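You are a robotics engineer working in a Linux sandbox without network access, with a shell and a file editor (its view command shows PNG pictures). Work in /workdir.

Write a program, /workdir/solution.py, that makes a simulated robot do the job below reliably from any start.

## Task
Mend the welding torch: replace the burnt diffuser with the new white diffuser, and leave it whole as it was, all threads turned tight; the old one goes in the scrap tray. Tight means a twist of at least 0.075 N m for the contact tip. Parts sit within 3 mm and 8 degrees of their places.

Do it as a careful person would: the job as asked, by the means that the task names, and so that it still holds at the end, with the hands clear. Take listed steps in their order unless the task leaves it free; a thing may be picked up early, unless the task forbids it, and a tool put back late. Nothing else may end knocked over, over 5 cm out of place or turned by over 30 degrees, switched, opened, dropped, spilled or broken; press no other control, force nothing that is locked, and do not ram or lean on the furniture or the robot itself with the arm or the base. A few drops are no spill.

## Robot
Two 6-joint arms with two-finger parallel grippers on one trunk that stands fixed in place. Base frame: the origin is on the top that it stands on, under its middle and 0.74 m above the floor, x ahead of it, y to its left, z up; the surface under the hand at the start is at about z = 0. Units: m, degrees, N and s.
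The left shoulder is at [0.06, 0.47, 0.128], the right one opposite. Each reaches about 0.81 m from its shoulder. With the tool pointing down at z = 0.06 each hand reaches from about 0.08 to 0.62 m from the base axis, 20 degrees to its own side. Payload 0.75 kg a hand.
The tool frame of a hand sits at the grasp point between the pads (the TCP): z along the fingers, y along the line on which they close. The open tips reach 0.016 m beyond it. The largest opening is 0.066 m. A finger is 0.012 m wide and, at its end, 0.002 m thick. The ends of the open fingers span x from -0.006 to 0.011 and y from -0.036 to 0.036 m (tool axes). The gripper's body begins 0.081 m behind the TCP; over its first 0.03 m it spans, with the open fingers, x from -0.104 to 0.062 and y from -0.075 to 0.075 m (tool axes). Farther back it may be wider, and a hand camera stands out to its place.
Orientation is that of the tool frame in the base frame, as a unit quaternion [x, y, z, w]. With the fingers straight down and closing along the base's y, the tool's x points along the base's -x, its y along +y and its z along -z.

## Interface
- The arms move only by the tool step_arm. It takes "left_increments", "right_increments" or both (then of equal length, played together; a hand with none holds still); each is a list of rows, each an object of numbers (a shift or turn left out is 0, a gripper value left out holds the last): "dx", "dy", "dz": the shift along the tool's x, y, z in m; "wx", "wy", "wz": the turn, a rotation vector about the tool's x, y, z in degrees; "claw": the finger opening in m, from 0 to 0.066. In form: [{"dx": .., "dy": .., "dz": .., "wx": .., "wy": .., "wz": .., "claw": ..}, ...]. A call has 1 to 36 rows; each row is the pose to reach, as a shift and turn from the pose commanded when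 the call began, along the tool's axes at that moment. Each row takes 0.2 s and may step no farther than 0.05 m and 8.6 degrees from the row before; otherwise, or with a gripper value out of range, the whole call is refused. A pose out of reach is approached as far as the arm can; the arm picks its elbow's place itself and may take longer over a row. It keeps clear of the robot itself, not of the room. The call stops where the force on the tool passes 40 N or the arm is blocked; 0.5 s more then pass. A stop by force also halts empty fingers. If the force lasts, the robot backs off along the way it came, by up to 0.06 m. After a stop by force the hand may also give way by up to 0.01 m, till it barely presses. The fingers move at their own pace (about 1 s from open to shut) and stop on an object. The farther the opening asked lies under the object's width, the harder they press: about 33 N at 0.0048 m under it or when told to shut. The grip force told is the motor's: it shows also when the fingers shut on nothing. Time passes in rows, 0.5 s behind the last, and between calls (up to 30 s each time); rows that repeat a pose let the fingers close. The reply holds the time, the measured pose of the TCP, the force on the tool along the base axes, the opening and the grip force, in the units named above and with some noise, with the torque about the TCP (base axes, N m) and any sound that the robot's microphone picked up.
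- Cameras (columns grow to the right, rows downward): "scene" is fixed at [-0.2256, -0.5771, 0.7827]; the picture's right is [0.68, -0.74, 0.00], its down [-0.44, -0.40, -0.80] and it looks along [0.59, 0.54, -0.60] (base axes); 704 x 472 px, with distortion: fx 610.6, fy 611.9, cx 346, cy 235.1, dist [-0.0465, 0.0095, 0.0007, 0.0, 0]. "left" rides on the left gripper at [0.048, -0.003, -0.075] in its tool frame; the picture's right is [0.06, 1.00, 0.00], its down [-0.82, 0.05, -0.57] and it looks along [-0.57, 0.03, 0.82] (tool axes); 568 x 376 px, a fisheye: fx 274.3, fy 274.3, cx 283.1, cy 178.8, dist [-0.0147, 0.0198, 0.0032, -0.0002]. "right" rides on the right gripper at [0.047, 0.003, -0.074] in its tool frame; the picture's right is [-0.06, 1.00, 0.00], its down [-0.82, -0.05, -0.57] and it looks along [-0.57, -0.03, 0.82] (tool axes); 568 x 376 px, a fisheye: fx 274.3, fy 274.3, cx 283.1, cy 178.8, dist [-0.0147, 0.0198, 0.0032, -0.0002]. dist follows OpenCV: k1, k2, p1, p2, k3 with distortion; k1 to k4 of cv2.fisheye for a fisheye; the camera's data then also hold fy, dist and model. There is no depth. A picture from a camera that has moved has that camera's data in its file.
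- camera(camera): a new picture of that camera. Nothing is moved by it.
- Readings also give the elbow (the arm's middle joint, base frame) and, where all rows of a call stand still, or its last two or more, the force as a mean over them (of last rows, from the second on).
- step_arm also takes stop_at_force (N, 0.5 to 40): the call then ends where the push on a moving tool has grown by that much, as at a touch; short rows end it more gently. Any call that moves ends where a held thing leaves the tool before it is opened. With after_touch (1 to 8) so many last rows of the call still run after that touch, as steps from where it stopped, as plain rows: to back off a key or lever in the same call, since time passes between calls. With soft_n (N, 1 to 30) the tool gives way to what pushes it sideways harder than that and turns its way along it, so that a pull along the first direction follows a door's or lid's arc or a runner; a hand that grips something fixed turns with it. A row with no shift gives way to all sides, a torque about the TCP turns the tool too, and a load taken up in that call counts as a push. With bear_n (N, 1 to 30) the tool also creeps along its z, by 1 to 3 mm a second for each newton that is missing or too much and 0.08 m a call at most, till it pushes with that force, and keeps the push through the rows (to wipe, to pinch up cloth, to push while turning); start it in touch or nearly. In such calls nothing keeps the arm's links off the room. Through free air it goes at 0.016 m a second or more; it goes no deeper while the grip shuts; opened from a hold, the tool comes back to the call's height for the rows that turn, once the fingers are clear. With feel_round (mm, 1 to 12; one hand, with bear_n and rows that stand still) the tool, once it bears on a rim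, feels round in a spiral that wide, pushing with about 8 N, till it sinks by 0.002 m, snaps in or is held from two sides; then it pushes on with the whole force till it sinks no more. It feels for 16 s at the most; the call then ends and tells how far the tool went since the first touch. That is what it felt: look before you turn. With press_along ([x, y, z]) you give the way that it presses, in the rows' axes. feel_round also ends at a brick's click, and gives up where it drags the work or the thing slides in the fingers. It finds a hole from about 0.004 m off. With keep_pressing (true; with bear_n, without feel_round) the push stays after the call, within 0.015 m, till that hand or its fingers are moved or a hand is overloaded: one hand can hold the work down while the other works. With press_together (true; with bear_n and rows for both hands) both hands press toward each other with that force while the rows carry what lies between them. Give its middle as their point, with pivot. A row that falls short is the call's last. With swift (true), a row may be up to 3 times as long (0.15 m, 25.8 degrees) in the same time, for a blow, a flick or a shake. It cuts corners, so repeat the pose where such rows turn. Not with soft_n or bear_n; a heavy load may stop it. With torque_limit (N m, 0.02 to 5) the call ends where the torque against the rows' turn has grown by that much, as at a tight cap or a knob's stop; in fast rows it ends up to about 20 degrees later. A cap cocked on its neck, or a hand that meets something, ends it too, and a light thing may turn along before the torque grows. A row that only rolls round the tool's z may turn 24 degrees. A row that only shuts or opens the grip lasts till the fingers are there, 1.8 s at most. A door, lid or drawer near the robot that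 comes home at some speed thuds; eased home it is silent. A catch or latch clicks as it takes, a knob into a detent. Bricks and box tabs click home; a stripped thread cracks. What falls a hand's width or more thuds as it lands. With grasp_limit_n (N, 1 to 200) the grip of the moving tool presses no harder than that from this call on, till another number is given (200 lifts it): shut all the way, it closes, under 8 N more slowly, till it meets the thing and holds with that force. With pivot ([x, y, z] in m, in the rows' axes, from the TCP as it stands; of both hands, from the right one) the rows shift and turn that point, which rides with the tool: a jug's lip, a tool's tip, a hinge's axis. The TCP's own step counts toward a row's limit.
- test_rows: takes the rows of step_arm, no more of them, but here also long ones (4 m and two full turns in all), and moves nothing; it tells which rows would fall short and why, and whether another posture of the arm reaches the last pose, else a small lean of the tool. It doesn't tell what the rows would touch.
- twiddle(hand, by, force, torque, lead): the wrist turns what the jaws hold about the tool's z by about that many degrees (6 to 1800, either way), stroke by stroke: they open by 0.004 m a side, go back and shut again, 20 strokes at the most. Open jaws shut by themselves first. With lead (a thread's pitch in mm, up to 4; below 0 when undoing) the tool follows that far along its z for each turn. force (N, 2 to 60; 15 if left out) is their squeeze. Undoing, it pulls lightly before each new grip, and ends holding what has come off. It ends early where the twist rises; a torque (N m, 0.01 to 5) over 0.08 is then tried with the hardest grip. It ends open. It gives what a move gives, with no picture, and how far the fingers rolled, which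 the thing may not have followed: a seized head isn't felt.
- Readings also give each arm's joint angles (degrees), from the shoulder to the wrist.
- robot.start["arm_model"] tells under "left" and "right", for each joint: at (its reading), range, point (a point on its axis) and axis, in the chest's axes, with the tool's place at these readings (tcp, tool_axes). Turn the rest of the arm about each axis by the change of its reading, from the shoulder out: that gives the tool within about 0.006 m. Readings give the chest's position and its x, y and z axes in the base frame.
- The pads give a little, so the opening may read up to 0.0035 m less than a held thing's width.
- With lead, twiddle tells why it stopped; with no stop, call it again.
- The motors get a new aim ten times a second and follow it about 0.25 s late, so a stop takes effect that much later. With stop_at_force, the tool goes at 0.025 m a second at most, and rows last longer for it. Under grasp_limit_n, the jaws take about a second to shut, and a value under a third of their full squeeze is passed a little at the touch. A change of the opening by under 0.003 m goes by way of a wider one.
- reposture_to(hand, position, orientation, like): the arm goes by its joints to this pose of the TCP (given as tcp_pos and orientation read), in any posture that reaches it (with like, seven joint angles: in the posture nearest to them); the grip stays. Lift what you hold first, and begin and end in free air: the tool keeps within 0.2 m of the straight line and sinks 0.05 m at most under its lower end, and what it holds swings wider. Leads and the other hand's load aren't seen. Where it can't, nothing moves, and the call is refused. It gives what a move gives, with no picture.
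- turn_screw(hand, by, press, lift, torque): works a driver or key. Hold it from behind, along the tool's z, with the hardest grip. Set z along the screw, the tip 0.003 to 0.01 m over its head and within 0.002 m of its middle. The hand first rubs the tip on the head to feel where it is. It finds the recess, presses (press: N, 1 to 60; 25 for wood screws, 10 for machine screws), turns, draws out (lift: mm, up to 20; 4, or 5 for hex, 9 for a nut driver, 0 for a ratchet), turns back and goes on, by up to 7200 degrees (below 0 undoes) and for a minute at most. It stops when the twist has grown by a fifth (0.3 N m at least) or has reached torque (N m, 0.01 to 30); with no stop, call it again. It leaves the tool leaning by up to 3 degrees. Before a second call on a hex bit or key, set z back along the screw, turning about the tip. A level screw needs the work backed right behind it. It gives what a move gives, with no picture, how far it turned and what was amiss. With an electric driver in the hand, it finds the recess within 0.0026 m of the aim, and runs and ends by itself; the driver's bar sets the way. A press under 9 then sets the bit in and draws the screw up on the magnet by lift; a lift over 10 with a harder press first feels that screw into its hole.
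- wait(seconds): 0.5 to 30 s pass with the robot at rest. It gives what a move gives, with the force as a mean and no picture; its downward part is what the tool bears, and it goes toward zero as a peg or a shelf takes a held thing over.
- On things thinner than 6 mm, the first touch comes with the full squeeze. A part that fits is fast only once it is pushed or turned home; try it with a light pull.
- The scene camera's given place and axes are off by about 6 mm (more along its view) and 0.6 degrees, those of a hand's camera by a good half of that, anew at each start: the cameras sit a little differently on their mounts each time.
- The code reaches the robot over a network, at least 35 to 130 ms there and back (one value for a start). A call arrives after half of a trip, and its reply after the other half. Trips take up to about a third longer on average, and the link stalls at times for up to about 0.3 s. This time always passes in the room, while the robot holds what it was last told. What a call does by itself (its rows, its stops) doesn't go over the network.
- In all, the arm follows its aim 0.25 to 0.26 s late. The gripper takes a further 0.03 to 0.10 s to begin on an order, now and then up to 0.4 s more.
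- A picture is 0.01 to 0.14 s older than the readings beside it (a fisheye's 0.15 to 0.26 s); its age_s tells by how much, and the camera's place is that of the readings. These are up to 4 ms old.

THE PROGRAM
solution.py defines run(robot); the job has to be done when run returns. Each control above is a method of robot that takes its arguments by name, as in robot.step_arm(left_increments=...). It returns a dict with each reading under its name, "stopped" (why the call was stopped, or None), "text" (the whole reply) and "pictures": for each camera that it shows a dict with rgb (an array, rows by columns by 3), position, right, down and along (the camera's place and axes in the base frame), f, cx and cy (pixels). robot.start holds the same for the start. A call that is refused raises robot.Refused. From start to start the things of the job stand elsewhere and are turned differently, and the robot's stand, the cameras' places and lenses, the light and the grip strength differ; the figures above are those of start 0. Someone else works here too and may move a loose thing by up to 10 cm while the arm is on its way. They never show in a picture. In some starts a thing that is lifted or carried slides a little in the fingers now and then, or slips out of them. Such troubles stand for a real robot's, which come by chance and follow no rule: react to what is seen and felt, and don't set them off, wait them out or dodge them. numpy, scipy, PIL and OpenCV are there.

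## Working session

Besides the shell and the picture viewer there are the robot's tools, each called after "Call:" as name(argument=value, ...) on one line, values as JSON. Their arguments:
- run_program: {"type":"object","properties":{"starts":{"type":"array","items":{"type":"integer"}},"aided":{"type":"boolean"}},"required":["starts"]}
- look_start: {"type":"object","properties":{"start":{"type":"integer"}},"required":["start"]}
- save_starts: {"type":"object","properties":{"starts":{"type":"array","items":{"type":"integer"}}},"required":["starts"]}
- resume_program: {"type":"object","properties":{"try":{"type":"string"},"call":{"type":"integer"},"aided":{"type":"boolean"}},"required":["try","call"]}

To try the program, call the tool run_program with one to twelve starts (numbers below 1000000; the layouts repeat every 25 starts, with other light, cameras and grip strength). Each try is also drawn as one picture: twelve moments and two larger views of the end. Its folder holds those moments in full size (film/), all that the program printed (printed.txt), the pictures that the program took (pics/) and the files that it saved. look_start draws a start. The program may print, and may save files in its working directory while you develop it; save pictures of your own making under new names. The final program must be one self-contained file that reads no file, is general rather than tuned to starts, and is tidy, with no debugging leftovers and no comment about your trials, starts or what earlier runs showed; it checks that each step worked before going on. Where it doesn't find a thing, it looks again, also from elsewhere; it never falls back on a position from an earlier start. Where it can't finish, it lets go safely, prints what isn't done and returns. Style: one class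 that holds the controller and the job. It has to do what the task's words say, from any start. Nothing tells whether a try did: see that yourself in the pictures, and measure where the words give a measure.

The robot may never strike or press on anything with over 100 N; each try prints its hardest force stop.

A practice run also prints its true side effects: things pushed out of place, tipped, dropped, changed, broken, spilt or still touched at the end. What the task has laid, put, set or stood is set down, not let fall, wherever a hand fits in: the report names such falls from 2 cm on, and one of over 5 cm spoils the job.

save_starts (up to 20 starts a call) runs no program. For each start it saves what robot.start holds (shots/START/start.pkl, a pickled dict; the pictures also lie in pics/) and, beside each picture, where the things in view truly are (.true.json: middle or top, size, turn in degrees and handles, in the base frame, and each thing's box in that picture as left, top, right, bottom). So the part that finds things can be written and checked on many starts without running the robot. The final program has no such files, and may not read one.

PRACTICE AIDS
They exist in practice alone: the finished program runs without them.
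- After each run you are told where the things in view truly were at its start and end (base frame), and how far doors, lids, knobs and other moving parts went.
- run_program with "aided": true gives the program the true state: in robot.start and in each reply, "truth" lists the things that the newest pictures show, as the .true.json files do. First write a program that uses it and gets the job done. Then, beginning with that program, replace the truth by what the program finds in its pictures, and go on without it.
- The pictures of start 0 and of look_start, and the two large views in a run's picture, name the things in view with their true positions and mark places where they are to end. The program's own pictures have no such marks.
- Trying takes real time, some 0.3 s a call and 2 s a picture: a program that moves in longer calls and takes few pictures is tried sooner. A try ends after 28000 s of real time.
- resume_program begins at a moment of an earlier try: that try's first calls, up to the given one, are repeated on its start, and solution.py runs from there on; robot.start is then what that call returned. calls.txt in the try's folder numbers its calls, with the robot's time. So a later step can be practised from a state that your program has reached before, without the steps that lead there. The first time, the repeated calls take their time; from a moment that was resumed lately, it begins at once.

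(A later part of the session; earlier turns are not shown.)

```bash
cd /workdir && cat src/f_job.py
```

```text
    # ---- Handling ----

    def reach_for(self, arm, name, grasp, roll=None):
        """Brings the open fingers round a part, and turns its noted place to suit them. Gives the access used."""
        part, steady = PARTS[name], self.seated(name)
        for _ in range(5):
            place = self.places[name]
            access = self.access(arm, name, place, grasp, True, roll)
            if access is None:
                raise RuntimeError("the %s can't be reached" % name)
            self.go(arm, access.hover, access.opening)
            picture = self.look(arm)
            if not steady and not self.spot(picture, name, place[:3, 3], 0.13):
                raise RuntimeError("the %s is no longer where it was" % name)
            middle = UP * part.length / 2
            shift = apply(self.places[name], middle) - apply(place, middle)
            along = place[:3, 2] @ self.places[name][:3, 2]
            along = abs(along) if name in (OLD, NEW) else along
            if norm(shift) < 0.005 and along > 0.988 and (picture["sure"] or not steady):
                break
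        else:
            raise RuntimeError("the %s couldn't be made out" % name)
        axis = self.places[name][:3, 2]
        turn = np.cross(place[:3, 2], axis * np.sign(place[:3, 2] @ axis)) * UP
        change = frame(apply(self.places[name], middle), rot(turn)) @ frame(-apply(place, middle))
        self.places[name], pose = change @ access.place, change @ access.pose
        self.settle(arm, frame(access.away) @ pose, part.pad, 0.0015)
        arm.way_out = unit(access.away)
        if self.feed(arm, pose, -0.012 * arm.way_out, part.pad) > 0.004:
            if not steady:
                del self.places[name]
            raise RuntimeError("the fingers met something on their way to the %s" % name)
        if steady:
            self.look(arm)
        self.settle(arm, pose, part.pad, 0.0007)
        return access

    def grip(self, arm, name):
        """Shuts the fingers on a part and notes how it lies between them."""
        self.jaws(arm, 0.0)
        self.note("grip", name, self.opening(arm))
        if abs(self.opening(arm) - PARTS[name].width) > 0.005:
            self.handled.add(name)
            self.last_seen[name] = self.places.pop(name)[:3, 3] * [1, 1, 0]
            raise RuntimeError("the fingers missed the %s" % name)
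        grasp = inv(self.pose(arm)) @ self.places[name]
        arm.grasp = frame((0, -apply(grasp, UP * PARTS[name].hold)[1], 0)) @ grasp

    def lift(self, arm, name, away):
        """Draws a gripped part from its place by a shift. Tells whether it came."""
        arm.part, place = name, self.places.pop(name)
        self.handled.add(name)
        goal = frame(away) @ (place @ inv(arm.grasp) if self.on_torch(place) else self.pose(arm))
        step, force = (0.004, PULL) if name == TIP and self.on_torch(place) else (0.01, 2 * PULL)
        if self.feed(arm, goal, step * unit(away), arm.grasp[:3, 3], force) < 0.003:
            return True
        arm.part, self.places[name] = None, place
        self.relax(arm)
        return False

    def pick(self, arm, name, grasp):
        access = self.reach_for(arm, name, grasp)
        self.grip(arm, name)
        if not self.lift(arm, name, access.away):
            raise RuntimeError("the %s doesn't come off" % name)

    def hover(self, arm, goal, roll=None):
        """Takes the held part to over its place. Gives the access to it."""
        name = arm.part
        for _ in range(4):
            grasp, access = arm.grasp, self.access(arm, name, goal, arm.grasp, False, roll)
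            if access is None:
                raise RuntimeError("the %s can't be brought to its place" % name)
            self.go(arm, access.hover)
            picture = self.look(arm)
            if self.in_tray(goal) and not self.tray_in_place(picture):
                self.check_tray(arm)
                goal = self.scrap_place()
            elif grasp is arm.grasp and norm(self.joints(arm) - access.hover) < 0.2:
                return access
        raise RuntimeError("the %s couldn't be lined up with its place" % name)

    def insert(self, arm, goal, roll=None):
        """Lowers the held part onto the table, or onto or into the torch, till it rests there. Gives that place."""
        def at(height, offset=(0, 0)):
            return frame(UP * (height - seat)) @ access.place @ frame((*offset, 0)) @ inv(arm.grasp)

        def lower(height, step, offset=(0, 0), force=None):
            return height + self.feed(arm, at(height, offset), -step * UP, arm.grasp[:3, 3], force)

        def draw_back(offset):
            self.feed(arm, at(STEM_TOP + 0.005, offset), 0.005 * UP, arm.grasp[:3, 3])

        name, seat, access = arm.part, goal[2, 3], self.hover(arm, goal, roll)
        beside = (0, 0.005 * (name == TIP))
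        self.settle(arm, at(seat + access.away[2], beside), arm.grasp[:3, 3], 0.0015)
        if not self.on_torch(goal):
            if lower(seat + 0.006, 0.012) < seat + 0.008:
                lower(seat - 0.008, 0.003)
            return access.place
        if name == TIP:  # a touch beside the thread's mouth tells how far the tip stands out of the fingers
            lower(STEM_TOP + 0.012, 0.01, beside)
            rim = lower(STEM_TOP - 0.007, 0.004, beside)
            self.note("rim", round((rim - STEM_TOP) * 1e3, 1))
            if rim < STEM_TOP - 0.0055:
                raise RuntimeError("the tip missed the torch")
            arm.grasp = arm.grasp @ frame(UP * (STEM_TOP - rim))
            draw_back(beside)
        elif lower(STEM_TOP + 0.005, 0.01) > STEM_TOP + 0.009:
            raise RuntimeError("the %s met something over the torch" % name)
        for offset in 0.0015 * np.array([(0, 0), (0, 0), (1, 0), (-1, 0), (0, 1), (0, -1), (2, 0), (-2, 0)]):
            self.look(arm)
            self.settle(arm, at(STEM_TOP + 0.004, offset), arm.grasp[:3, 3], 0.0004)
            if lower(seat - 0.006, 0.003, offset) < STEM_TOP - (0.0018 if name == TIP else 0.012):
                break
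            draw_back(offset)
        else:
            raise RuntimeError("the %s doesn't go on" % name)
        if name == NOZZLE and "snap" not in self.now["text"]:
            lower(seat - 0.015, 0.004, force=PUSH)
        return access.place

    def let_go(self, arm, name):
        """Opens the fingers from a part that rests in its place and draws them away."""
        self.relax(arm)
        arm.part = None
        self.jaws(arm, PARTS[name].width + SPARE)
        self.feed(arm, frame(UP * (PARTS[name].length - PARTS[name].hold + 0.024)) @ self.pose(arm), 0.015 * UP)

    def put(self, arm, goal):
        """Sets the held part down and sees where it then is."""
        name, scrapping = arm.part, self.in_tray(goal)
        if scrapping:
            self.check_tray(arm)
        place = self.insert(arm, self.scrap_place() if scrapping else goal)
        self.note_place(name, place)
        self.let_go(arm, name)
        if not self.spot(self.look(arm), name, place[:3, 3], 0.08):
            self.find(name)
        if scrapping:
            self.check_tray(arm)

    def free_arms(self):
        return [arm for arm in self.arms if not arm.part]

    def carry(self, name, goal, arms):
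        """Takes a part to a place with a single grip, if one of the arms can. Tells whether it did."""
        plan = self.plan(arms, name, self.find(name), goal)
        if plan:
            self.note("carry", name, plan.arm.name, plan.lean, round(plan.cost, 2), (goal[:3, 3] * 1e3).round())
            self.pick(plan.arm, name, plan.grasp)
            self.put(plan.arm, goal)
        return bool(plan)

    def fitting_cost(self, **supposed):
        """What it would cost the helper to bring the new diffuser to the torch, with things as supposed."""
        places, self.places = self.places, dict(self.places, **supposed)
        plan = NEW in places and not self.seated(NEW) and self.plan([self.helper], NEW, places[NEW], SEATS[NEW])
        self.places = places
        return plan.cost if plan else np.inf

    def set_aside(self, name, takers, goal, budget=np.inf):
        """Sets a part on a free spot from which one of the takers can bring it to the goal, if both ways
        together cost less than the budget. A lying part may also be laid another way. Tells whether it did."""
        holder = next((arm for arm in self.arms if arm.part == name), None)
        source = self.pose(holder) @ holder.grasp if holder else self.find(name)
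        taking = holder or self.plan(self.free_arms(), name, source)
        if not taking or not holder and taking.cost > budget:
            return False
        options, fitting = [], np.inf if name == NEW else self.fitting_cost()
        for spot in self.free_spots(name, (source[:3, 3] + goal[:3, 3]) / 2, lies(source)):
            there = (self.access(holder, name, spot, holder.grasp, False) if holder
                     else self.plan(self.free_arms(), name, source, spot))
            back = there and self.plan(takers, name, spot, goal)
            if back and (fitting == np.inf or self.fitting_cost(**{name: spot}) < fitting + 0.3):
                options.append((there.cost + back.cost + 0.05 * len(options), spot))
                if len(options) > min(2 * min(cost for cost, _ in options), 4):
                    break
        cost, spot = min(options, key=lambda option: option[0], default=(np.inf, None))
        if cost >= budget:
            return False
        if holder:
            self.put(holder, spot)
        return bool(holder) or self.carry(name, spot, self.free_arms())

    def ease(self, name, goal, arms):
        """Moves a part to a free spot if its way to the goal is barred for the arms, or much easier from there."""
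        plan = self.plan(arms, name, self.find(name), goal)
        if not plan or plan.cost > 1.2:
            self.set_aside(name, arms, goal, plan.cost - 0.4 if plan else np.inf)

    def bring(self, name, goal):
        """Takes a part to a place with the free hands, if need be by way of another. Tells whether it did.
        If there is no way, a loose part is forgotten, so that it will be looked for anew."""
        self.ease(name, goal, self.free_arms())
        brought = self.carry(name, goal, self.free_arms())
        if not brought and not self.seated(name):
            del self.places[name]
        return brought

    # ---- The tip's thread ----

    def roll_room(self, arm, way):
        """How far the wrist can still roll by whole flats of the tip: undoing for way 1, tightening for -1."""
        return 60 * int((arm.limits[5, 1] - 0.15 - way * self.joints(arm)[5]) / np.radians(60))

    def regrip(self, arm, way):
        """Opens from the tip, rolls back to make room for another stroke that way, and grips it again."""
        self.relax(arm)
        self.jaws(arm, PARTS[TIP].width + 0.011)
        back = -way * self.roll_room(arm, -way)
        self.roll(arm, back)
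        self.places[TIP] = self.places[TIP] @ spin(back)
        self.settle(arm, self.places[TIP] @ inv(self.grasp_for(TIP, 0)), PARTS[TIP].pad, 0.001)
        self.grip(arm, TIP)

    def note_turn(self, degrees):
        """Moves the tip's noted place along its thread."""
        height = self.places[TIP][2, 3]
        rise = np.clip(height + PITCH * degrees / 360, SEATS[TIP][2, 3], TIP_LOOSE[2, 3]) - height
        self.places[TIP] = frame(UP * rise) @ self.places[TIP] @ spin(degrees)

    def unscrew(self, arm):
        """Turns the tip out stroke by stroke till it comes with a light pull, and keeps hold of it."""
        loose = not self.home(TIP)
        self.reach_for(arm, TIP, self.grasp_for(TIP, 0), roll=45 if loose else -135)
        self.grip(arm, TIP)
        if loose and self.roll(arm, -120):  # a thread that has barely taken can block when turned back
            self.note_turn(-120)
        for _ in range(14):
            stroke = self.roll_room(arm, 1)
            if not self.roll(arm, stroke):
                raise RuntimeError("the tip doesn't turn")
            self.note_turn(stroke)
            if self.places[TIP][2, 3] > TIP_LOOSE[2, 3] - 0.0001 and self.lift(arm, TIP, 0.015 * UP):
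                return
            self.regrip(arm, 1)
        raise RuntimeError("the tip doesn't come out")

    def wind(self, arm, stroke):
        """Turns the tip in by a stroke, or where it binds in small steps till it is tight. Tells whether it is."""
        start, left = self.joints(arm)[5], stroke
        for _ in range(8):
            if left < 3:
                break
            creeping = not self.roll(arm, -left, pace=6, torque_limit=0.07) or self.twist(arm) > BINDING
            self.note("wind", round(left), creeping, round(np.degrees(self.joints(arm)[5]), 1), round(self.twist(arm), 3))
            for count in range(75 * creeping):
                self.roll(arm, -2)
                self.note("   creep", round(np.degrees(start - self.joints(arm)[5]), 1), round(self.twist(arm), 3))
                if self.twist(arm) > TIGHT:
                    self.note_turn(np.degrees(self.joints(arm)[5] - start))
                    return True
                if count > 4 and self.twist(arm) < BINDING or self.joints(arm)[5] < arm.limits[5, 0] + 0.08:
                    break
            left = stroke - np.degrees(start - self.joints(arm)[5])
        self.note_turn(left - stroke)
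        return False

    def centre_diffuser(self, arm):
        """Pinches the diffuser from two sides, each time lined up by a grip on the tip, which it ends with."""
        for turn in (90, -90):
            self.roll(arm, turn)
            self.note_turn(turn)
            self.relax(arm)
            held = self.pose(arm)
            lowered = frame(UP * (SEATS[NEW][2, 3] + PARTS[NEW].hold - apply(held, PARTS[NEW].pad)[2])) @ held
            self.jaws(arm, PARTS[NEW].width + SPARE)
            self.feed(arm, lowered, -0.012 * UP)
            for _ in range(12):
                self.note("   line up", (apply(inv(lowered) @ self.pose(arm), PARTS[NEW].pad) * 1e3).round(2))
                if abs(apply(inv(lowered) @ self.pose(arm), PARTS[NEW].pad)[1]) < 0.00015:
                    break
                self.steer(arm, lowered, PARTS[NEW].pad)
            self.jaws(arm, PARTS[NEW].width - 0.003)
            self.note("pinch", self.opening(arm), (apply(inv(lowered) @ self.pose(arm), PARTS[NEW].pad) * 1e3).round(2))
            self.jaws(arm, PARTS[NEW].width + SPARE)
            self.feed(arm, held, 0.012 * UP)
            self.settle(arm, held, PARTS[TIP].pad, 0.001)
            self.grip(arm, TIP)

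    def tighten(self, arm):
        """Turns the gripped tip in till it is tight.

        The first stroke is a short one, so that the last begins well before the tip binds. A diffuser that
        sits off centre lets the tip run on past its seat, so it is centred on the way, and again if need be."""
        for count in range(14):
            tight = self.wind(arm, 240 if count else 120)
            overrun = tight and self.places[TIP][2, 3] < SEATS[TIP][2, 3] + 0.0003 and count < 9
            if tight and not overrun:
                return
            if not tight and not count and self.lift(arm, TIP, 0.008 * UP):
                raise RuntimeError("the tip's thread didn't take")
            if overrun:
                self.regrip(arm, 1)
                self.roll(arm, 120)
                self.note_turn(120)
            if overrun or count == 4:
                self.mark("centre")
                self.centre_diffuser(arm)
            self.regrip(arm, -1)
        raise RuntimeError("the tip doesn't get tight")

    def screw_in(self, arm):
        """Starts the tip in its thread and turns it in till it is tight."""
        square = self.grasp_for(TIP, 0)
        if not arm.part and not self.seated(TIP) and not self.bring(TIP, TIP_LOOSE):
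            raise RuntimeError("the tip can't be brought back to the torch")
        if arm.part and norm(gap(arm.grasp, square) * [0.04, 0.04, 0, 1, 1, 0.7]) > 0.003:
            self.put(arm, TIP_LOOSE)
        if arm.part:
            self.note_place(TIP, self.insert(arm, TIP_LOOSE, roll=135))
            arm.part = None
        else:
            self.reach_for(arm, TIP, square, roll=135)
            self.grip(arm, TIP)
        self.tighten(arm)
        self.let_go(arm, TIP)
        if self.places[TIP][2, 3] > SEATS[TIP][2, 3] + 0.002:
            self.unscrew(arm)
            raise RuntimeError("the tip bound before it was home")
        self.tight = True

    # ---- The job ----

    def scrap_place(self):
        return self.find("tray") @ frame(UP * 0.004)

    def in_tray(self, place):
        return "tray" in self.places and (np.abs((inv(self.places["tray"]) @ place)[:2, 3]) < (0.05, 0.06)).all()

    def scrapped(self):
        return OLD in self.places and self.in_tray(self.places[OLD])

    def prepare(self):
        """Makes sure that both arms are calibrated, every thing's place is known and each arm has its task."""
        self.hold_still()
        for arm in self.arms:
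            if not arm.tied:
                self.survey(arm)
        for name in ("leaflet", "tray", *PARTS):
            if not any(arm.part == name for arm in self.arms):
                self.find(name)
        if not self.turner:
            self.mark("surveyed")
            ways = [self.access(arm, TIP, SEATS[TIP], self.grasp_for(TIP, 0), True) for arm in self.arms]
            self.turner = self.arms[int(np.argmin([way.cost if way else np.inf for way in ways]))]
            self.helper = self.other(self.turner)
        for arm in self.arms:
            if arm.part and (arm.part != TIP or arm is self.helper):
                if not self.set_aside(arm.part, self.arms, self.scrap_place() if arm.part == OLD else SEATS[arm.part]):
                    raise RuntimeError("there is no place to set the %s down" % arm.part)

    def swap_diffusers(self):
        """One hand takes the tip out and holds it while the other changes the diffusers."""
        if self.seated(TIP):
            if self.seated(NOZZLE):
                self.ease(NEW, SEATS[NEW], [self.helper])
                self.mark("nozzle")
                if not self.set_aside(NOZZLE, self.arms, SEATS[NOZZLE]):
                    raise RuntimeError("there is no way to take the nozzle off")
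            self.ease(NEW, SEATS[NEW], [self.helper])
            self.mark("unscrew")
            self.unscrew(self.turner)
        if self.seated(OLD):
            self.mark("old")
            if not self.carry(OLD, self.scrap_place(), self.free_arms()):
                self.set_aside(OLD, self.arms, self.scrap_place())
        self.mark("new")
        if self.seated(OLD) or not self.bring(NEW, SEATS[NEW]):
            if self.turner.part:
                self.put(self.turner, TIP_LOOSE)
            raise RuntimeError("one hand alone can't swap the diffusers")
        if not self.home(NEW):
            raise RuntimeError("the new diffuser isn't home")

    def mend(self):
        """Does what is left of the job, from whatever state it is in."""
        self.prepare()
        if not self.home(NEW):
            self.swap_diffusers()
        if not self.tight:
            self.mark("screw")
            self.screw_in(self.turner)
        if not self.home(NOZZLE):
            self.mark("close")
            self.bring(NOZZLE, SEATS[NOZZLE])
        if not self.scrapped():
            self.mark("scrap")
            self.bring(OLD, self.scrap_place())
        if self.undone():
            raise RuntimeError("not done yet: " + self.undone())

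    def undone(self):
        steps = {"the new diffuser isn't on": self.home(NEW),
                 "the tip isn't tightened": self.tight,
                 "the nozzle isn't back on": self.tight and self.home(NOZZLE),
                 "the old diffuser isn't in the tray": self.scrapped()}
        return "; ".join(step for step, done in steps.items() if not done)

    def back_off(self, arm):
        """After a step has failed, frees a hand from the work and draws it up."""
        self.now = self.robot.wait(seconds=0.5)
        self.attempt(self.check_hold, arm)
        if not arm.resting and self.pose(arm)[2, 3] < 0.26:
            self.relax(arm)
            if not arm.part and self.opening(arm) < 0.03:
                self.jaws(arm, self.opening(arm) + SPARE)
            sleeved = arm.part == NOZZLE and norm(self.pose(arm)[:2, 3]) < 0.02
            goal = frame(arm.way_out * (0.095 if sleeved else 0.045)) @ self.pose(arm)
            self.feed(arm, goal, 0.012 * arm.way_out, force=2 * PULL * sleeved)

    def put_away(self, arm):
        """Sets down what a hand still holds and takes it clear of the work."""
        if arm.part == TIP and not self.seated(NOZZLE):
            self.attempt(self.put, arm, TIP_LOOSE)
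        for spot in self.free_spots(arm.part, self.pose(arm)[:3, 3], True) if arm.part else ():
            if arm.part and self.access(arm, arm.part, spot, arm.grasp, False):
                self.attempt(self.put, arm, spot)
        self.rest(arm)

    def attempt(self, step, *arguments):
        """Runs a step. Tells whether it worked, and prints why if it didn't."""
        try:
            step(*arguments)
        except (RuntimeError, self.robot.Refused) as trouble:
            print("Trouble:", trouble)
            self.troubles.append(str(trouble))
            self.note("trouble", trouble)
            return False
        return True

    def run(self):
        while not self.attempt(self.mend):
            hopeless = self.troubles.count(self.troubles[-1]) > 4 or len(self.troubles) > 20
            for arm in self.arms:
                self.attempt(self.back_off, arm)
            if hopeless:
                break
        for arm in sorted(self.arms, key=lambda arm: arm.resting):
            self.attempt(self.put_away, arm)
        print("Not done: " + self.undone() if self.undone() else "The torch is mended.")
```

```bash
cd /workdir && cat src/a_head.py src/b_arm.py
```

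```text
"""Mend a welding torch with two arms: swap its burnt diffuser for the new white one.

Places are given in the torch's frame: the origin is on the table under the torch's head, z points up
and y toward the parts rack. A part's own frame has its origin in the middle of its lower end and z
along its axis. Every thing is modelled as a few convex pieces, which serve both to find it in the
hand cameras' pictures and to keep the hands clear of it.
"""
from itertools import chain, product
from types import SimpleNamespace

import cv2
import numpy as np
from numpy.linalg import inv, norm
from scipy.spatial import ConvexHull
from scipy.spatial.distance import cdist

UP = np.array([0.0, 0.0, 1.0])
STILL = np.eye(4)


def unit(v):
    return v / (norm(v, axis=-1, keepdims=True) + 1e-12)


def rot(vector):
    return cv2.Rodrigues(np.asarray(vector, float))[0]


def rotvec(matrix):
    return cv2.Rodrigues(np.ascontiguousarray(matrix[:3, :3]))[0].ravel()


def frame(origin=(0, 0, 0), axes=np.eye(3)):
    pose = np.eye(4)
    pose[:3, :3], pose[:3, 3] = axes, origin
    return pose


def spin(degrees, axis=2):
    return frame(axes=rot(np.radians(degrees) * np.eye(3)[axis]))


def nudge(change):
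    """The pose that a rotation vector and a shift, six numbers in all, stand for."""
    return frame(change[3:6], rot(change[:3]))


def apply(pose, points):
    return np.asarray(points) @ pose[:3, :3].T + pose[:3, 3]


def gap(start, end):
    """The rotation vector and the shift that lead from one pose to another."""
    return np.r_[rotvec(end[:3, :3] @ start[:3, :3].T), end[:3, 3] - start[:3, 3]]


def tool(place, heading, lean=0.0):
    """A tool pose whose camera faces the heading, with the fingers tipped that way from straight down."""
    return frame(place) @ spin(heading) @ spin(180 - lean, 1)


def tones(rgb):
    """Colours on a scale on which the light's tint is an offset and its brightness counts little."""
    logs = np.log(np.asarray(rgb, np.float32) + 8)
    return logs - 0.6 * logs.mean(-1, keepdims=True)


def piece(points, colour=None, solid=True):
    """A convex piece of a thing. One without a colour only hides what lies behind it."""
    points = np.array(points, float)
    planes = np.unique(ConvexHull(points).equations.round(6), axis=0) if solid else None
    return SimpleNamespace(points=points, colour=colour, planes=planes)


def block(xs, ys, zs, colour=None):
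    return piece(list(product(xs, ys, zs)), colour, solid=len(zs) > 1)


def lathe(profile, colour=None, at=(0, 0), sides=24):
    """A turned piece with the given (radius, height) profile; a single pair gives a flat disc."""
    angles = np.arange(sides) * 2 * np.pi / sides
    points = [(at[0] + r * np.cos(a), at[1] + r * np.sin(a), z) for r, z in profile for a in angles]
    return piece(points, colour, solid=len(profile) > 1)


def rod(start, end, radius):
    corners = unit(np.array([p for p in product((-1, 0, 1), repeat=3) if any(p)], float)) * radius
    return piece(np.vstack([corners + start, corners + end]))


def outside(pieces, points):
    """How far each point is, at least, from the nearest of the solid pieces."""
    return np.min([(p.planes[:, :3] @ points.T + p.planes[:, 3:]).max(0) for p in pieces if p.planes is not None], 0)


TABLE, BLUE, SLATE, PAPER = (135, 170, 150), (80, 165, 225), (80, 82, 92), (235, 240, 238)
BLACK, HOLE, STEEL, RED = (45, 48, 50), (25, 22, 18), (205, 205, 205), (190, 45, 60)
BRASS, BRIGHT_BRASS, COPPER = (120, 115, 55), (225, 205, 115), (140, 80, 42)


def diffuser(side, end, bore):
    return [lathe([(0.01, 0), (0.01, 0.024)], side)] + [
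        lathe([(r, z)], colour) for z in (0, 0.024) for r, colour in ((0.01, end), (0.007, bore))]


def nozzle(side):
    return [lathe([(0.0135, 0), (0.0135, 0.062), (0.0102, 0.084)], side), lathe([(0.0115, 0)], HOLE),
            lathe([(0.01, 0.084)], (165, 165, 165)), lathe([(0.0079, 0.084)], HOLE)]


SHAPES = {
    "base": [block((-0.0448, 0.0448), (-0.11, 0.0396), (0, 0.008), BLUE),
             block((-0.0853, -0.0147), (0.0965, 0.304), (0, 0.003), SLATE),
             block((-0.0853, -0.0147), (0.11, 0.2905), (0, 0.014), SLATE),
             *[lathe([(0.0037, 0.0092)], STEEL, at) for at in product((-0.033, 0.033), (-0.0986, 0.028))],
             *[block((-0.083, -0.0694), (y - 0.0273, y + 0.0273), (0.0142,), PAPER) for y in (0.1401, 0.2003, 0.2605)],
             lathe([(0.0077, 0.0142)], PAPER, (-0.05, 0.2003)),
             lathe([(0.0042, 0.0142)], HOLE, (-0.05, 0.2003)),
             lathe([(0.005, 0.014), (0.005, 0.025)], None, (-0.05, 0.1401), 8),
             lathe([(0.009, 0.014), (0.009, 0.025)], None, (-0.05, 0.2605), 8)],
    "torch": [piece([(x, y, z) for x in (-0.024, 0.024)
                     for y, z in ((-0.088, 0.008), (-0.088, 0.034), (-0.056, 0.034), (-0.024, 0.008))]),
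              rod((0, -0.040, 0.030), (0, -0.036, 0.034), 0.0145),
              rod((0, -0.033, 0.038), (0, -0.008, 0.066), 0.010),
              rod((0, -0.008, 0.066), (0, 0, 0.082), 0.010),
              lathe([(0.0135, 0.090), (0.0135, 0.103)], BLACK),
              lathe([(0.011, 0.103), (0.011, 0.1235)], BRASS),
              lathe([(0.0104, 0.1245)], BRIGHT_BRASS),
              lathe([(0.006, 0.1245), (0.006, 0.1485)], BRASS),
              lathe([(0.0056, 0.1495)], BRIGHT_BRASS),
              lathe([(0.0045, 0.1495)], HOLE)],
    "nozzle": nozzle((100, 115, 108)),
    "lying nozzle": nozzle((185, 185, 188)),
    "tip": [lathe([(0.003, 0), (0.003, 0.0095)], COPPER),
            lathe([(0.00866, 0.0095), (0.00866, 0.025)], COPPER, sides=6),
            lathe([(0.006, 0.025), (0.006, 0.036), (0.0036, 0.045)], COPPER),
            lathe([(0.0034, 0.045)], (190, 110, 60))],
    "old diffuser": diffuser((48, 46, 46), (60, 58, 58), HOLE),
    "new diffuser": diffuser((185, 190, 190), (240, 242, 240), (110, 112, 112)),
    "tray": [block((-0.0515, 0.0515), (-0.0615, 0.0615), (0, 0.004), RED)] + [
        piece([(x * (0.0515 + z / 10), y * (0.0615 + z / 10), z) for x in xs for y in ys for z in (0, 0.03)], RED)
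        for wall in ((-1, -0.95), (0.95, 1)) for xs, ys in ((wall, (-1, 1)), ((-1, 1), wall))],
    "leaflet": [piece([(x, y, z) for x, z in ((0, 0), (0.135, 0.265), (0.193, 0)) for y in (-0.21, 0.21)])],
}
# Points on the leaflet's face, just inside its lower edge and its sides, and the same just outside.
LEAFLET_RIM = np.array([[(0.51 * z, y, z) for y, z in [(y, 0.012 * s) for y in np.linspace(-0.2, 0.2, 30)] + [
    (side * (0.21 - 0.01 * s), z) for side in (-1, 1) for z in np.linspace(0.01, 0.13, 8)]] for s in (1, -1)])
NOZZLE_MOUTH = [lathe([(radius, 0.084)]).points for radius in (0.0055, 0.0095)]  # points in it and on its rim

NOZZLE, TIP, OLD, NEW = "nozzle", "tip", "old diffuser", "new diffuser"
# Each part's size; where on its axis it is gripped, by which point of the pads; and on the torch the
# height of its seat and the height from which it is lowered.
PARTS = {
    NOZZLE: SimpleNamespace(width=0.027, length=0.084, hold=0.048, pad=(0.001, 0, 0.004), seat=0.103, entry=0.21),
    TIP: SimpleNamespace(width=0.015, length=0.045, hold=0.024, pad=(0.0, 0, 0.008), seat=0.140, entry=0.17),
    OLD: SimpleNamespace(width=0.020, length=0.024, hold=0.0145, pad=(0.002, 0, 0.008), seat=0.125, entry=0.165),
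    NEW: SimpleNamespace(width=0.020, length=0.024, hold=0.0145, pad=(0.002, 0, 0.008), seat=0.125, entry=0.165),
}
SEATS = {name: frame((0, 0, part.seat)) for name, part in PARTS.items()}
LYING = {name: frame((-part.length / 2, 0, part.width / 2)) @ spin(90, 1) @ spin(90) for name, part in PARTS.items()}
STEM_TOP = 0.1495
PITCH, THREAD = 0.00125, 0.0054  # of the tip's thread, and how deep it goes in
BINDING, TIGHT = 0.09, 0.24  # the twists, with the wrist's friction, at which the tip begins to bind and is tight
TIP_LOOSE = frame(UP * THREAD) @ SEATS[TIP]  # where the tip rests before its thread takes
SEEN, PLAIN = 0.6, 0.75  # the shares of a thing's outline that must be found to take it as seen, and as plainly seen
SPARE = 0.013  # by how much the jaws open wider than a part
LEANS = (0, 15, -15, 25, -25, 33, -33, -38, 42, -42, 50, 57, 64, 90, -90)  # between the fingers and a part's axis

# The hand, in the tool's frame. A finger's y counts outward from its pad.
FINGER = np.array([[(x, y, z) for x in xs for y in ys] for z, xs, ys in (
    (0.016, (-0.002, 0.008), (0, 0.003)), (-0.026, (-0.018, 0.017), (0.002, 0.021)),
    (-0.065, (-0.029, 0.026), (0.004, 0.032)))])
HAND_BOXES = (((-0.024, 0.024), (-0.075, 0.075), (-0.105, -0.075)), ((-0.062, 0.062), (-0.03, 0.03), (-0.135, -0.081)),
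              ((-0.104, -0.06), (-0.027, 0.027), (-0.11, -0.081)), ((-0.115, -0.06), (-0.027, 0.027), (-0.14, -0.09)))
FINGER_EDGES = np.array([[(-0.0208, 0.0052, -0.0358), (-0.002, -0.0001, 0.016)],
                         [(-0.002, -0.0001, 0.016), (0.0076, 0, 0.016)],
                         [(0.0083, 0.003, 0.0136), (0.0162, 0.0202, -0.0258)]])
FINGER_POINTS = np.vstack([a + (b - a) * t for a, b in zip(FINGER, FINGER[1:]) for t in np.linspace(0, 1, 7)])
FINGER_POINTS = np.vstack([FINGER_POINTS, (FINGER_POINTS[1::4] + FINGER_POINTS[3::4]) / 2])
HAND_POINTS = np.array([p for box in HAND_BOXES for p in product(
    *[np.linspace(a, b, 2 + int((b - a) / 0.016)) for a, b in box])
    if any(np.isclose(c, ends).any() for c, ends in zip(p, box))])

TRUNK = [lathe([(0.053, 0), (0.053, 0.05), (0.037, 0.11)], sides=12), rod((0, 0, 0.08), (-0.18, 0, 0.63), 0.024)]
WRIST, REACH = (0, 0, -0.2), 0.597  # the wrist in the tool's frame, and how far it may be from the shoulder
JOINTS = [0, 1, 3, 4, 5, 6]  # the moving ones among the seven that are read
TOUCH, PULL = 9.5, 14  # the forces, downward and upward, that are more than the joints' friction
SIDE_FRICTION = 12  # how much more of it there is sideways
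PUSH = 25  # the force that presses the nozzle home


def lies(place):
    return abs(place[2, 2]) < 0.5


def shape(name, place):
    """A thing's pieces. The polished nozzle mirrors the table while it stands and the lamps while it lies."""
    return SHAPES["lying nozzle" if name == NOZZLE and lies(place) else name]


def hand_points(opening):
    """Points on the hand's surface, and the room that each should have."""
    fingers = FINGER_POINTS + [0, opening / 2, 0]
    points = np.vstack([fingers, fingers * [1, -1, 1], HAND_POINTS])
    return points, np.interp(-points[:, 2], [-0.016, 0.03, 0.08], [0.0025, 0.006, 0.013])


class TorchRepair:
    """The controller of both arms and the job. A step that fails raises RuntimeError."""

    def __init__(self, robot):
        self.robot = robot
        self.now = robot.start
        self.random = np.random.default_rng(0)
        self.arms = [self.describe_arm(name) for name in ("left", "right")]
        self.places = {}  # the known things that no hand holds
        self.handled = set()  # the parts that have been picked up
        self.last_seen, self.best_sighting = {}, {}
        self.troubles = []
        self.turner = self.helper = None  # the arm that screws the tip, and the other
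        self.tight = False

    def note(self, *words):
        pass


    def mark(self, tag):
        pass

    # ---- Arms ----

    def describe_arm(self, name):
        start = self.robot.start
        model, chest = start["arm_model"][name], np.array(start["chest position"])
        signs = np.array([1, 1, 1, 1, 1, 1] if name == "left" else [-1, 1, 1, -1, 1, -1])  # undo the mirroring
        arm = SimpleNamespace(
            name=name, signs=signs, at=np.radians(model["at"])[JOINTS] * signs,
            limits=np.radians(model["range"])[JOINTS], points=np.array(model["point"])[JOINTS] + chest,
            axes=unit(np.array(model["axis"])[JOINTS] * signs[:, None]),
            tool=frame(np.array(model["tcp"]) + chest, rot(rotvec(np.array(model["tool_axes"]).T))),
            base=STILL, tied=False, part=None, grasp=None, resting=False, way_out=UP)
        # The estimated errors: six joint offsets, the camera's turn and shift on its mount, the base's shift.
        arm.error = np.zeros(15)
        arm.covariance = np.diag(np.r_[np.radians([3, 1.5, 1.5, 2.5, 2, 2]), [0.006] * 3, 0.002, 0.002, 0.004,
                                       0.05, 0.05, 0.003] ** 2)
        picture = start["pictures"][name]
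        axes = np.array([picture["right"], picture["down"], picture["along"]]).T
        arm.aim = self.reading(arm)
        arm.mount = inv(arm.aim) @ frame(picture["position"], rot(rotvec(axes)))
        arm.seen_at = self.joints(arm)
        return arm

    def other(self, arm):
        return self.arms[arm is self.arms[0]]

    def reading(self, arm):
        *vector, scalar = self.now[arm.name + "_orientation"]
        turn = unit(np.array(vector, float)) * 2 * np.arctan2(norm(vector), scalar)
        return frame(self.now[arm.name + "_tcp_pos"], rot(turn))

    def opening(self, arm):
        return self.now[arm.name + "_grip_width"]

    def force(self, arm):
        """The force on the tool in the torch's frame, the joints' friction included."""
        return arm.base[:3, :3] @ self.now.get(arm.name + "_mean force", self.now[arm.name + "_wrist_force"])

    def twist(self, arm):
        """The torque with which the tool is held back from a clockwise roll."""
        return -self.reading(arm)[:3, 2] @ self.now[arm.name + "_wrist_torque"]

    @staticmethod
    def forward(arm, q):
        """The tool's pose, its Jacobian and the joints' places in the robot's frame."""
        pose, points, axes = np.eye(4), np.empty((6, 3)), np.empty((6, 3))
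        for i, (point, axis, angle) in enumerate(zip(arm.points, arm.axes, q - arm.at)):
            points[i], axes[i], turn = apply(pose, point), pose[:3, :3] @ axis, rot(axis * angle)
            pose = pose @ frame(point - turn @ point, turn)
        pose = pose @ arm.tool
        return pose, np.vstack([axes.T, np.cross(axes, pose[:3, 3] - points).T]), points

    def joints(self, arm):
        """The joint angles, sharpened by the finer reading of the tool's position."""
        q = np.radians(self.now[arm.name + "_joint angles"])[JOINTS] * arm.signs
        pose, jacobian, _ = self.forward(arm, q)
        weights = np.repeat([1.0, 20.0], 3)
        slope = jacobian * weights[:, None]
        return q + np.linalg.solve(slope.T @ slope + 4 * np.eye(6), slope.T @ (weights * gap(pose, self.reading(arm))))

    def command(self, arm):
        """The joint angles that the arm was last told to take."""
        q = self.joints(arm)
        for _ in range(4):
            pose, jacobian, _ = self.forward(arm, q)
            q = q + np.linalg.solve(jacobian.T @ jacobian + 1e-6 * np.eye(6), jacobian.T @ gap(pose, arm.aim))
        return q

    def stiction(self, arm, q):
        """How far each joint's command must lie below (first row) or above it before friction lets it move."""
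        outreach = norm((self.forward(arm, q)[2][4] - arm.points[1])[:2])
        return np.radians([[-0.14, -0.85 - 3.5 * outreach, -0.65, -0.06, -0.2, -0.1],
                           [0.14, 0.05 - 0.8 * outreach, -0.02, 0.06, 0.12, 0.1]])

    def pose(self, arm, q=None, error=None):
        """Where the tool truly is in the torch's frame."""
        q, error = self.joints(arm) if q is None else q, arm.error if error is None else error
        return frame(error[12:]) @ arm.base @ self.forward(arm, q + error[:6])[0]

    @staticmethod
    def mount(arm, error=None):
        return arm.mount @ nudge((arm.error if error is None else error)[6:12])

    def camera(self, arm, q=None, error=None):
        return self.pose(arm, q, error) @ self.mount(arm, error)

    @staticmethod
    def shoulder(arm):
        return apply(arm.base, arm.points[1]) + arm.error[12:]

    def solve(self, arm, pose, q=None):
        """Joint angles that put the tool at a pose, the nearest to q if given; None if it's out of reach."""
        goal = inv(frame(arm.error[12:]) @ arm.base) @ pose
        wrist = apply(goal, WRIST) - arm.points[1]
        if norm(wrist) > REACH:
            return None
        if q is None:
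            azimuth = np.arctan2(wrist[1], wrist[0])
            roll = np.arctan2(-goal[0, 1], goal[1, 1]) - azimuth
            q = np.array([-azimuth, 0.3, 1.1, 0, 1.2, (roll + np.pi) % (2 * np.pi) - np.pi])
        weights = np.repeat([0.2, 1.0], 3)
        for _ in range(25):
            at, jacobian, _ = self.forward(arm, q + arm.error[:6])
            miss, slope = weights * gap(at, goal), jacobian * weights[:, None]
            if norm(miss) < 2e-5:
                inside = (q > arm.limits[:, 0] + 0.1) & (q < arm.limits[:, 1] - 0.1)
                return q if inside.all() and q[2] > 0.3 and q[4] > 0.3 else None
            change = np.linalg.solve(slope.T @ slope + 1e-5 * np.eye(6), slope.T @ miss)
            q = q + change * min(1, 0.5 / np.abs(change).max())
        return None

    def within_reach(self, arm, pose, point):
        """The pose, leant about a point of the tool just as far as the arm's length demands."""
        centre = apply(pose, point)
        axis = unit(np.cross(centre - self.shoulder(arm), UP))
        for angle in np.arange(0, 0.2, 0.005):
            leant = frame(centre, rot(axis * angle)) @ frame(-centre) @ pose
            if norm(apply(leant, WRIST) - self.shoulder(arm)) < REACH:
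                break
        return leant

    # ---- Moving ----

    def drive(self, arm, commands, claw=None):
        """Takes the arm's command through the given joint angles."""
        poses, last = [], self.command(arm)
        for q in commands:
            for count in range(1, 200):
                steps = [self.forward(arm, q)[0] for q in np.linspace(last, q, count + 1)]
                gaps = np.array([gap(a, b) for a, b in zip(steps, steps[1:])])
                if norm(gaps[:, :3], axis=1).max() < np.radians(8) and norm(gaps[:, 3:], axis=1).max() < 0.04:
                    break
            poses, last = poses + steps[1:], q
        for first in range(0, len(poses), 36):
            rows = []
            for pose in poses[first:first + 36]:
                change = inv(arm.aim) @ pose
                values = np.r_[change[:3, 3], np.degrees(rotvec(change))].tolist()
                rows.append(dict(zip(("dx", "dy", "dz", "wx", "wy", "wz"), values), **({"claw": claw} if claw else {})))
            self.now = self.robot.step_arm(**{arm.name + "_increments": rows})
            arm.aim = pose
            if self.stopped():
                raise RuntimeError("the %s arm was stopped" % arm.name)
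        self.check_hold(arm)

    def stopped(self):
        """Tells whether the last move ended early, and if so takes up the arms' commands anew."""
        ended = bool(self.now["stopped"]) or "short" in self.now["text"]
        if ended:
            self.hold_still()
        return ended

    def hold_still(self):
        """Makes the place where each arm stands its command."""
        for arm in sorted(self.arms, key=lambda arm: arm.resting):
            arm.aim = self.reading(arm)
            turn = rotvec(arm.aim)
            self.now = self.robot.reposture_to(
                hand=arm.name, position=arm.aim[:3, 3].tolist(), like=self.now[arm.name + "_joint angles"],
                orientation=np.r_[unit(turn) * np.sin(norm(turn) / 2), np.cos(norm(turn) / 2)].tolist())

    def jaws(self, arm, claw):
        self.now = self.robot.step_arm(**{arm.name + "_increments": [{"claw": claw}]})
        self.stopped()

    def roll(self, arm, degrees, pace=23, **options):
        """Rolls the hand, counterclockwise from above for degrees over 0. Tells whether it wasn't stopped."""
        calls = int(np.ceil(abs(degrees) / min(120, 36 * pace)))
        for _ in range(calls):
            angles = np.linspace(0, -degrees / calls, 1 + int(np.ceil(abs(degrees) / calls / pace)))[1:]
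            rows = [{"wz": angle} for angle in angles.tolist()]
            self.now = self.robot.step_arm(**{arm.name + "_increments": rows}, **options)
            arm.aim = arm.aim @ spin(angles[-1])
            if self.stopped():
                return False
        return True

    def check_hold(self, arm):
        name = arm.part
        if name and self.opening(arm) < PARTS[name].width / 2:
            self.last_seen[name], arm.part = self.pose(arm)[:3, 3] * [1, 1, 0], None
            raise RuntimeError("the %s slipped out of the fingers" % name)

    def relax(self, arm):
        """Takes away any push or pull without moving the arm."""
        q = self.joints(arm)
        self.drive(arm, [q + self.stiction(arm, q).mean(0)])

    def steer(self, arm, goal, point=(0, 0, 0)):
        """One short move that takes a point of the tool toward its place at the goal pose.

        A joint that has to turn back ends up less exactly, so it is left alone unless it is needed."""
        q, goal = self.joints(arm), self.within_reach(arm, goal, point)
        tension, pose, band = self.command(arm) - q, self.pose(arm, q), self.stiction(arm, q)
        weights = np.array([0.05, 0.05, 0.02, 1, 1, 0.5])
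        miss = weights * gap(pose @ frame(point), goal @ frame(point))
        slope = np.array([weights * gap(pose @ frame(point), self.pose(arm, q + 1e-4 * e) @ frame(point)) / 1e-4
                          for e in np.eye(6)]).T
        best = None
        for moving in product((0, 1), repeat=6):
            change = np.linalg.lstsq(slope * moving, miss, rcond=None)[0] * moving
            needed = np.where(change > 0, np.maximum(tension, band[1]), np.minimum(tension, band[0]))
            doubt = (0.0004 + 0.25 * np.abs(needed - tension) ** 0.5 * 0.07) * moving
            cost = norm(slope @ change - miss) ** 2 + norm(slope * doubt) ** 2
            if best is None or cost < best[0]:
                best = cost, q + change + np.where(moving, needed, band.mean(0))
        self.drive(arm, [best[1]] * 3)

    def settle(self, arm, goal, point=(0, 0, 0), within=0.0005):
        goal = self.within_reach(arm, goal, point)
        for _ in range(7):
            miss = gap(self.pose(arm) @ frame(point), goal @ frame(point))
            self.note("   settle", np.degrees(miss[:3]).round(2), (miss[3:] * 1e3).round(2))
            if norm(miss[3:5]) < within and abs(miss[5]) < 0.002 and norm(miss[:2]) < 0.02:
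                return
            self.steer(arm, goal, point)

    def feed(self, arm, goal, step, point=(0, 0, 0), force=None):
        """Moves the tool by the step, again and again, till it is abreast of the goal pose, something snaps
        home or the tool is held back with the given force. Gives the distance left."""
        way, stalls = unit(step), 0
        force = force or (PULL if way[2] > 0 else TOUCH) + SIDE_FRICTION * norm(way[:2])
        left = (apply(goal, point) - apply(self.pose(arm), point)) @ way
        for _ in range(80):
            if left < 0.001:
                break
            stride, before = min(norm(step), left), left
            self.steer(arm, frame(way * (stride - left)) @ goal, point)
            left = (apply(goal, point) - apply(self.pose(arm), point)) @ way
            stalls = stalls + 1 if before - left < 0.6 * stride else 0
            self.note("   feed", (np.array([stride * np.sign(way[2]), before - left, left]) * 1e3).round(1),
                      (gap(self.pose(arm) @ frame(point), goal @ frame(point))[3:5] * 1e3).round(1),
                      self.now.get(arm.name + "_mean force"))
            if "snap" in self.now["text"] or stalls and -self.force(arm) @ way > force or stalls > 14:
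                break
        return left

    def ladder(self, arm, q, width):
        """Joint angles that draw the hand up from q rung by rung, and aside or inward where it must."""
        rungs = [q]
        while len(rungs) < 9 and self.pose(arm, rungs[-1])[2, 3] < 0.33:
            pose, best = self.pose(arm, rungs[-1]), (-np.inf, None)
            inward = unit((self.shoulder(arm) - pose[:3, 3]) * [1, 1, 0])
            steps = np.array([(40, 0, 0), (40, 25, 0), (20, 45, 0), (40, -25, 0), (40, 10, 25), (40, 10, -25)]) / 1000
            for step in (*steps @ [UP, inward, np.cross(UP, inward)], 0.01 * UP - 0.03 * pose[:3, 2]):
                q = self.solve(arm, self.within_reach(arm, frame(step) @ pose, (0, 0, 0)), rungs[-1])
                if q is not None:
                    room = min(self.clearance(arm, at, width, passing=True) for at in (q, (q + rungs[-1]) / 2))
                    best = max(best, (room, q), key=lambda option: option[0])
                if best[0] >= 1.3:
                    break
            if best[1] is None:
                break
            rungs.append(best[1])
        return rungs

    def travel(self, arm, goal, claw=None):
        """Goes to the given joint angles, drawing the arm up on the way as far as the things need."""
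        def clear(a, b):
            count = 2 + int(np.abs((b - a) * [1, 1, 1, 0.5, 0.5, 0.3]).max() / 0.025)
            between, least = self.random.permutation(np.linspace(a, b, count)), enough - (1 - share) * abs(enough)
            return all(self.clearance(arm, q, width, passing=True) >= least for q in between)

        start, width = self.joints(arm), max(self.opening(arm), claw or 0)
        enough = min([1.0] + [self.clearance(arm, q, width, passing=True) for q in (start, goal)])
        ups, downs = (self.ladder(arm, q, width) for q in (start, goal))
        for share, (i, j) in product((0.85, 0.5), sorted(product(range(len(ups)), range(len(downs))), key=sum)):
            path = ups[:i + 1] + downs[j::-1]
            if clear(ups[i], downs[j]) and all(map(clear, path, path[1:])):
                break
        else:
            raise RuntimeError("no clear way for the %s arm" % arm.name)
        commands, tension = [], np.clip(self.command(arm) - start, *self.stiction(arm, start))
        for a, b in zip(path, path[1:]):
            if np.abs(b - a).max() > 0.002:
                low, high = self.stiction(arm, b)
                tension = np.where(np.abs(b - a) < 0.002, tension, np.where(b > a, high, low))
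                commands += [a + tension] * (not commands) + [b + tension]
        self.note("travel", arm.name, i, j, share, round(enough, 2), np.degrees(goal).round())
        arm.way_out = UP
        self.drive(arm, commands, claw)

    def rest(self, arm):
        """Takes a hand out of the other's way, to its own side of the table."""
        if not arm.resting:
            place = apply(arm.base, (0.24, np.sign(arm.points[1][1]) * 0.5, 0.26)) + arm.error[12:]
            self.travel(arm, self.solve(arm, tool(place, np.degrees(rotvec(arm.base)[2]))))
            arm.resting = True

    def go(self, arm, goal, claw=None):
        """Travels once the other arm is out of the way."""
        self.rest(self.other(arm))
        arm.resting = False
        self.travel(arm, goal, claw)
```

```bash
cd /workdir && cat src/devwrap.py src/z_tail.py dev/build.py; python3 dev/build.py dev; tail -5 solution.py
```

```text
# ======== development wrapper ========
import pickle, time, traceback, os
np.set_printoptions(precision=4, suppress=True, linewidth=220)
RESUME = None
TRUE = {"gas nozzle": NOZZLE, "contact tip": TIP, "burnt diffuser": OLD, "white diffuser": NEW, "scrap tray": "tray", "torch leaflet": "leaflet"}


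class Counting:
    def __init__(self, robot, dev):
        self.r, self.dev, self.start, self.Refused = robot, dev, robot.start, robot.Refused

    def __getattr__(self, name):
        def call(**kw):
            try:
                rep = getattr(self.r, name)(**kw)
            except self.Refused as e:
                self.dev.note("REFUSED", name, str(e)[:300]); raise
            self.dev.calls += 1
            if rep.get("truth"): self.dev.truth = rep["truth"]
            extra = [l for l in rep["text"].split("\n") if not l.startswith(("left_", "right_", "chest", "time_s", "left joints", "right joints"))]
            if name != "camera" and (extra or rep.get("stopped")): self.dev.note("  TEXT", name, rep.get("stopped"), extra)
            return rep
        return call


class Dev(TorchRepair):
    def __init__(self, robot):
        self.calls, self.truth, self.log, self.origin, self.cpu = 0, robot.start.get("truth"), [], None, time.process_time()
        self.moves, self.told = [], {}
        self.out = open("debug.txt", "a", buffering=1)
        if "arm_model" in robot.start and robot.start["time_s"] < 0.01:
            super().__init__(Counting(robot, self))
            for t in self.truth or []:
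                if t["name"] == "gas nozzle": self.origin = np.array(t["centre"]) * [1, 1, 0]
        else:
            for path in RESUME:
                state = pickle.load(open(path, "rb"))
                if abs(state["now"]["left_tcp_pos"][0] - robot.start["left_tcp_pos"][0]) + abs(state["now"]["right_tcp_pos"][1] - robot.start["right_tcp_pos"][1]) < 0.003: break
            self.__dict__.update(state); self.robot = Counting(robot, self)
            self.turner, self.helper = [self.arms[i] if i is not None else None for i in self.roles]
            if "left_tcp_pos" in robot.start: self.now = robot.start
            self.note("RESUMED", path)

    def note(self, *words):
        print(f"[{self.calls} {self.now['time_s']:.0f}s]", *words, file=self.out)

    def mark(self, tag):
        self.roles = [None if a is None else int(a is self.arms[1]) for a in (self.turner, self.helper)]
        state = {k: v for k, v in self.__dict__.items() if k not in ("robot", "log", "out", "turner", "helper", "last", "moves")}
        state["now"] = {k: v for k, v in self.now.items() if k != "pictures"}
        pickle.dump(state, open(f"state_{tag}.pkl", "wb"))
        self.note("MARK", tag, "call", self.calls, "cpu", round(time.process_time() - self.cpu))

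    def true_parts(self):
        if self.origin is None: return {}
        return {TRUE[t["name"]]: t for t in self.truth or [] if t["name"] in TRUE}

    def compare(self):
        places = dict(self.places, **{a.part: self.pose(a) @ a.grasp for a in self.arms if a.part})
        for name, t in self.true_parts().items():
            if name in PARTS:
                c = (np.array(t["centre"]) - self.origin) * 1e3
                mine = apply(places[name], UP * PARTS[name].length / 2) * 1e3 if name in places else None
                if (mine is None or norm(c - mine) > 2 or any(a.part == name for a in self.arms)) and self.told.get(name) != tuple(c.round()):
                    self.told[name] = tuple(c.round())
                    self.note("      TRUE", name, c.round(1), "tilt", t["tilt"], "yaw", t["yaw"], "| mine-true", None if mine is None else ((mine - c).round(1), round(float(np.degrees(np.arccos(np.clip(places[name][2, 2], -1, 1)))), 1)))

    def look(self, arm):
        before = pickle.dumps(dict(arms=self.arms, places=self.places, handled=self.handled))
        picture = super().look(arm)
        self.log.append(dict(hand=arm.name, before=before, after=pickle.dumps(dict(arms=self.arms, places=self.places, handled=self.handled)), call=self.calls,
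                             pic={k: v for k, v in picture.items() if k not in ("smooth", "hidden")}, truth=self.truth, origin=self.origin,
                             now={k: v for k, v in self.now.items() if k != "pictures"}))
        self.note("LOOK", len(self.log) - 1, arm.name, picture["sure"], "tcp", (self.pose(arm)[:3, 3] * 1e3).round(1), "err", np.degrees(arm.error[:6]).round(1))
        self.compare()
        return picture

    def drive(self, arm, commands, claw=None):
        q0, u0 = self.joints(arm), self.command(arm)
        done = super().drive(arm, commands, claw)
        import sys
        self.moves.append(dict(arm=arm.name, q0=q0, u0=u0, q=self.joints(arm), u=self.command(arm), f=self.now[arm.name + "_wrist_force"], t=self.now[arm.name + "_wrist_torque"],
                               part=arm.part, w=self.opening(arm), by=sys._getframe(1).f_code.co_name + "/" + sys._getframe(2).f_code.co_name, call=self.calls, time=self.now["time_s"]))
        return done

    def go_on(self):
        self.run()


def run(robot):
    dev = Dev(robot)
    try:
        dev.go_on() if dev.places else dev.run()
    except BaseException:
        dev.note(traceback.format_exc()); print(traceback.format_exc()[-600:])
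    finally:
        dev.note("END cpu", round(time.process_time() - dev.cpu))
        pickle.dump(dev.log, open("log.pkl", "wb")); pickle.dump(dev.moves, open("moves.pkl", "wb"))


def run(robot):
    TorchRepair(robot).run()
import sys,re,ast
parts=['a_head','b_arm','c_vision','d_plan','e_find','f_job']
def source(): return ''.join(open(f'/workdir/src/{p}.py').read().rstrip('\n')+'\n'+('\n' if p in('a_head','b_arm') else '') for p in parts)
def final():
    s=source(); lines=s.split('\n'); drop=set()
    for n in ast.walk(ast.parse(s)):
        if isinstance(n,ast.Expr) and isinstance(n.value,ast.Call) and isinstance(n.value.func,ast.Attribute) and n.value.func.attr in('note','mark') \
           or isinstance(n,ast.FunctionDef) and n.name in('note','mark'): drop|=set(range(n.lineno-1,n.end_lineno))
    s='\n'.join(l for i,l in enumerate(lines) if i not in drop)
    s=re.sub(r'\n{3,}(?=    )','\n\n',s)
    return s+open('/workdir/src/z_tail.py').read()
if __name__=='__main__':
    s=source()
    if sys.argv[1]=='dev':
        w=open('/workdir/src/devwrap.py').read()
        rs=[a for a in sys.argv[2:] if a.endswith('.pkl')]; ex=[a for a in sys.argv[2:] if a.endswith('.py')]
        w=w.replace('RESUME = None','RESUME = '+repr(['/workdir/'+r for r in rs]))
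        s+=w+''.join('\n'+open(e).read() for e in ex)
    else: s=final()
    open('/workdir/solution.py','w').write(s); compile(s,'s','exec'); print(len(s.split('\n')),'lines')
1669 lines
    except BaseException:
        dev.note(traceback.format_exc()); print(traceback.format_exc()[-600:])
    finally:
        dev.note("END cpu", round(time.process_time() - dev.cpu))
        pickle.dump(dev.log, open("log.pkl", "wb")); pickle.dump(dev.moves, open("moves.pkl", "wb"))
```

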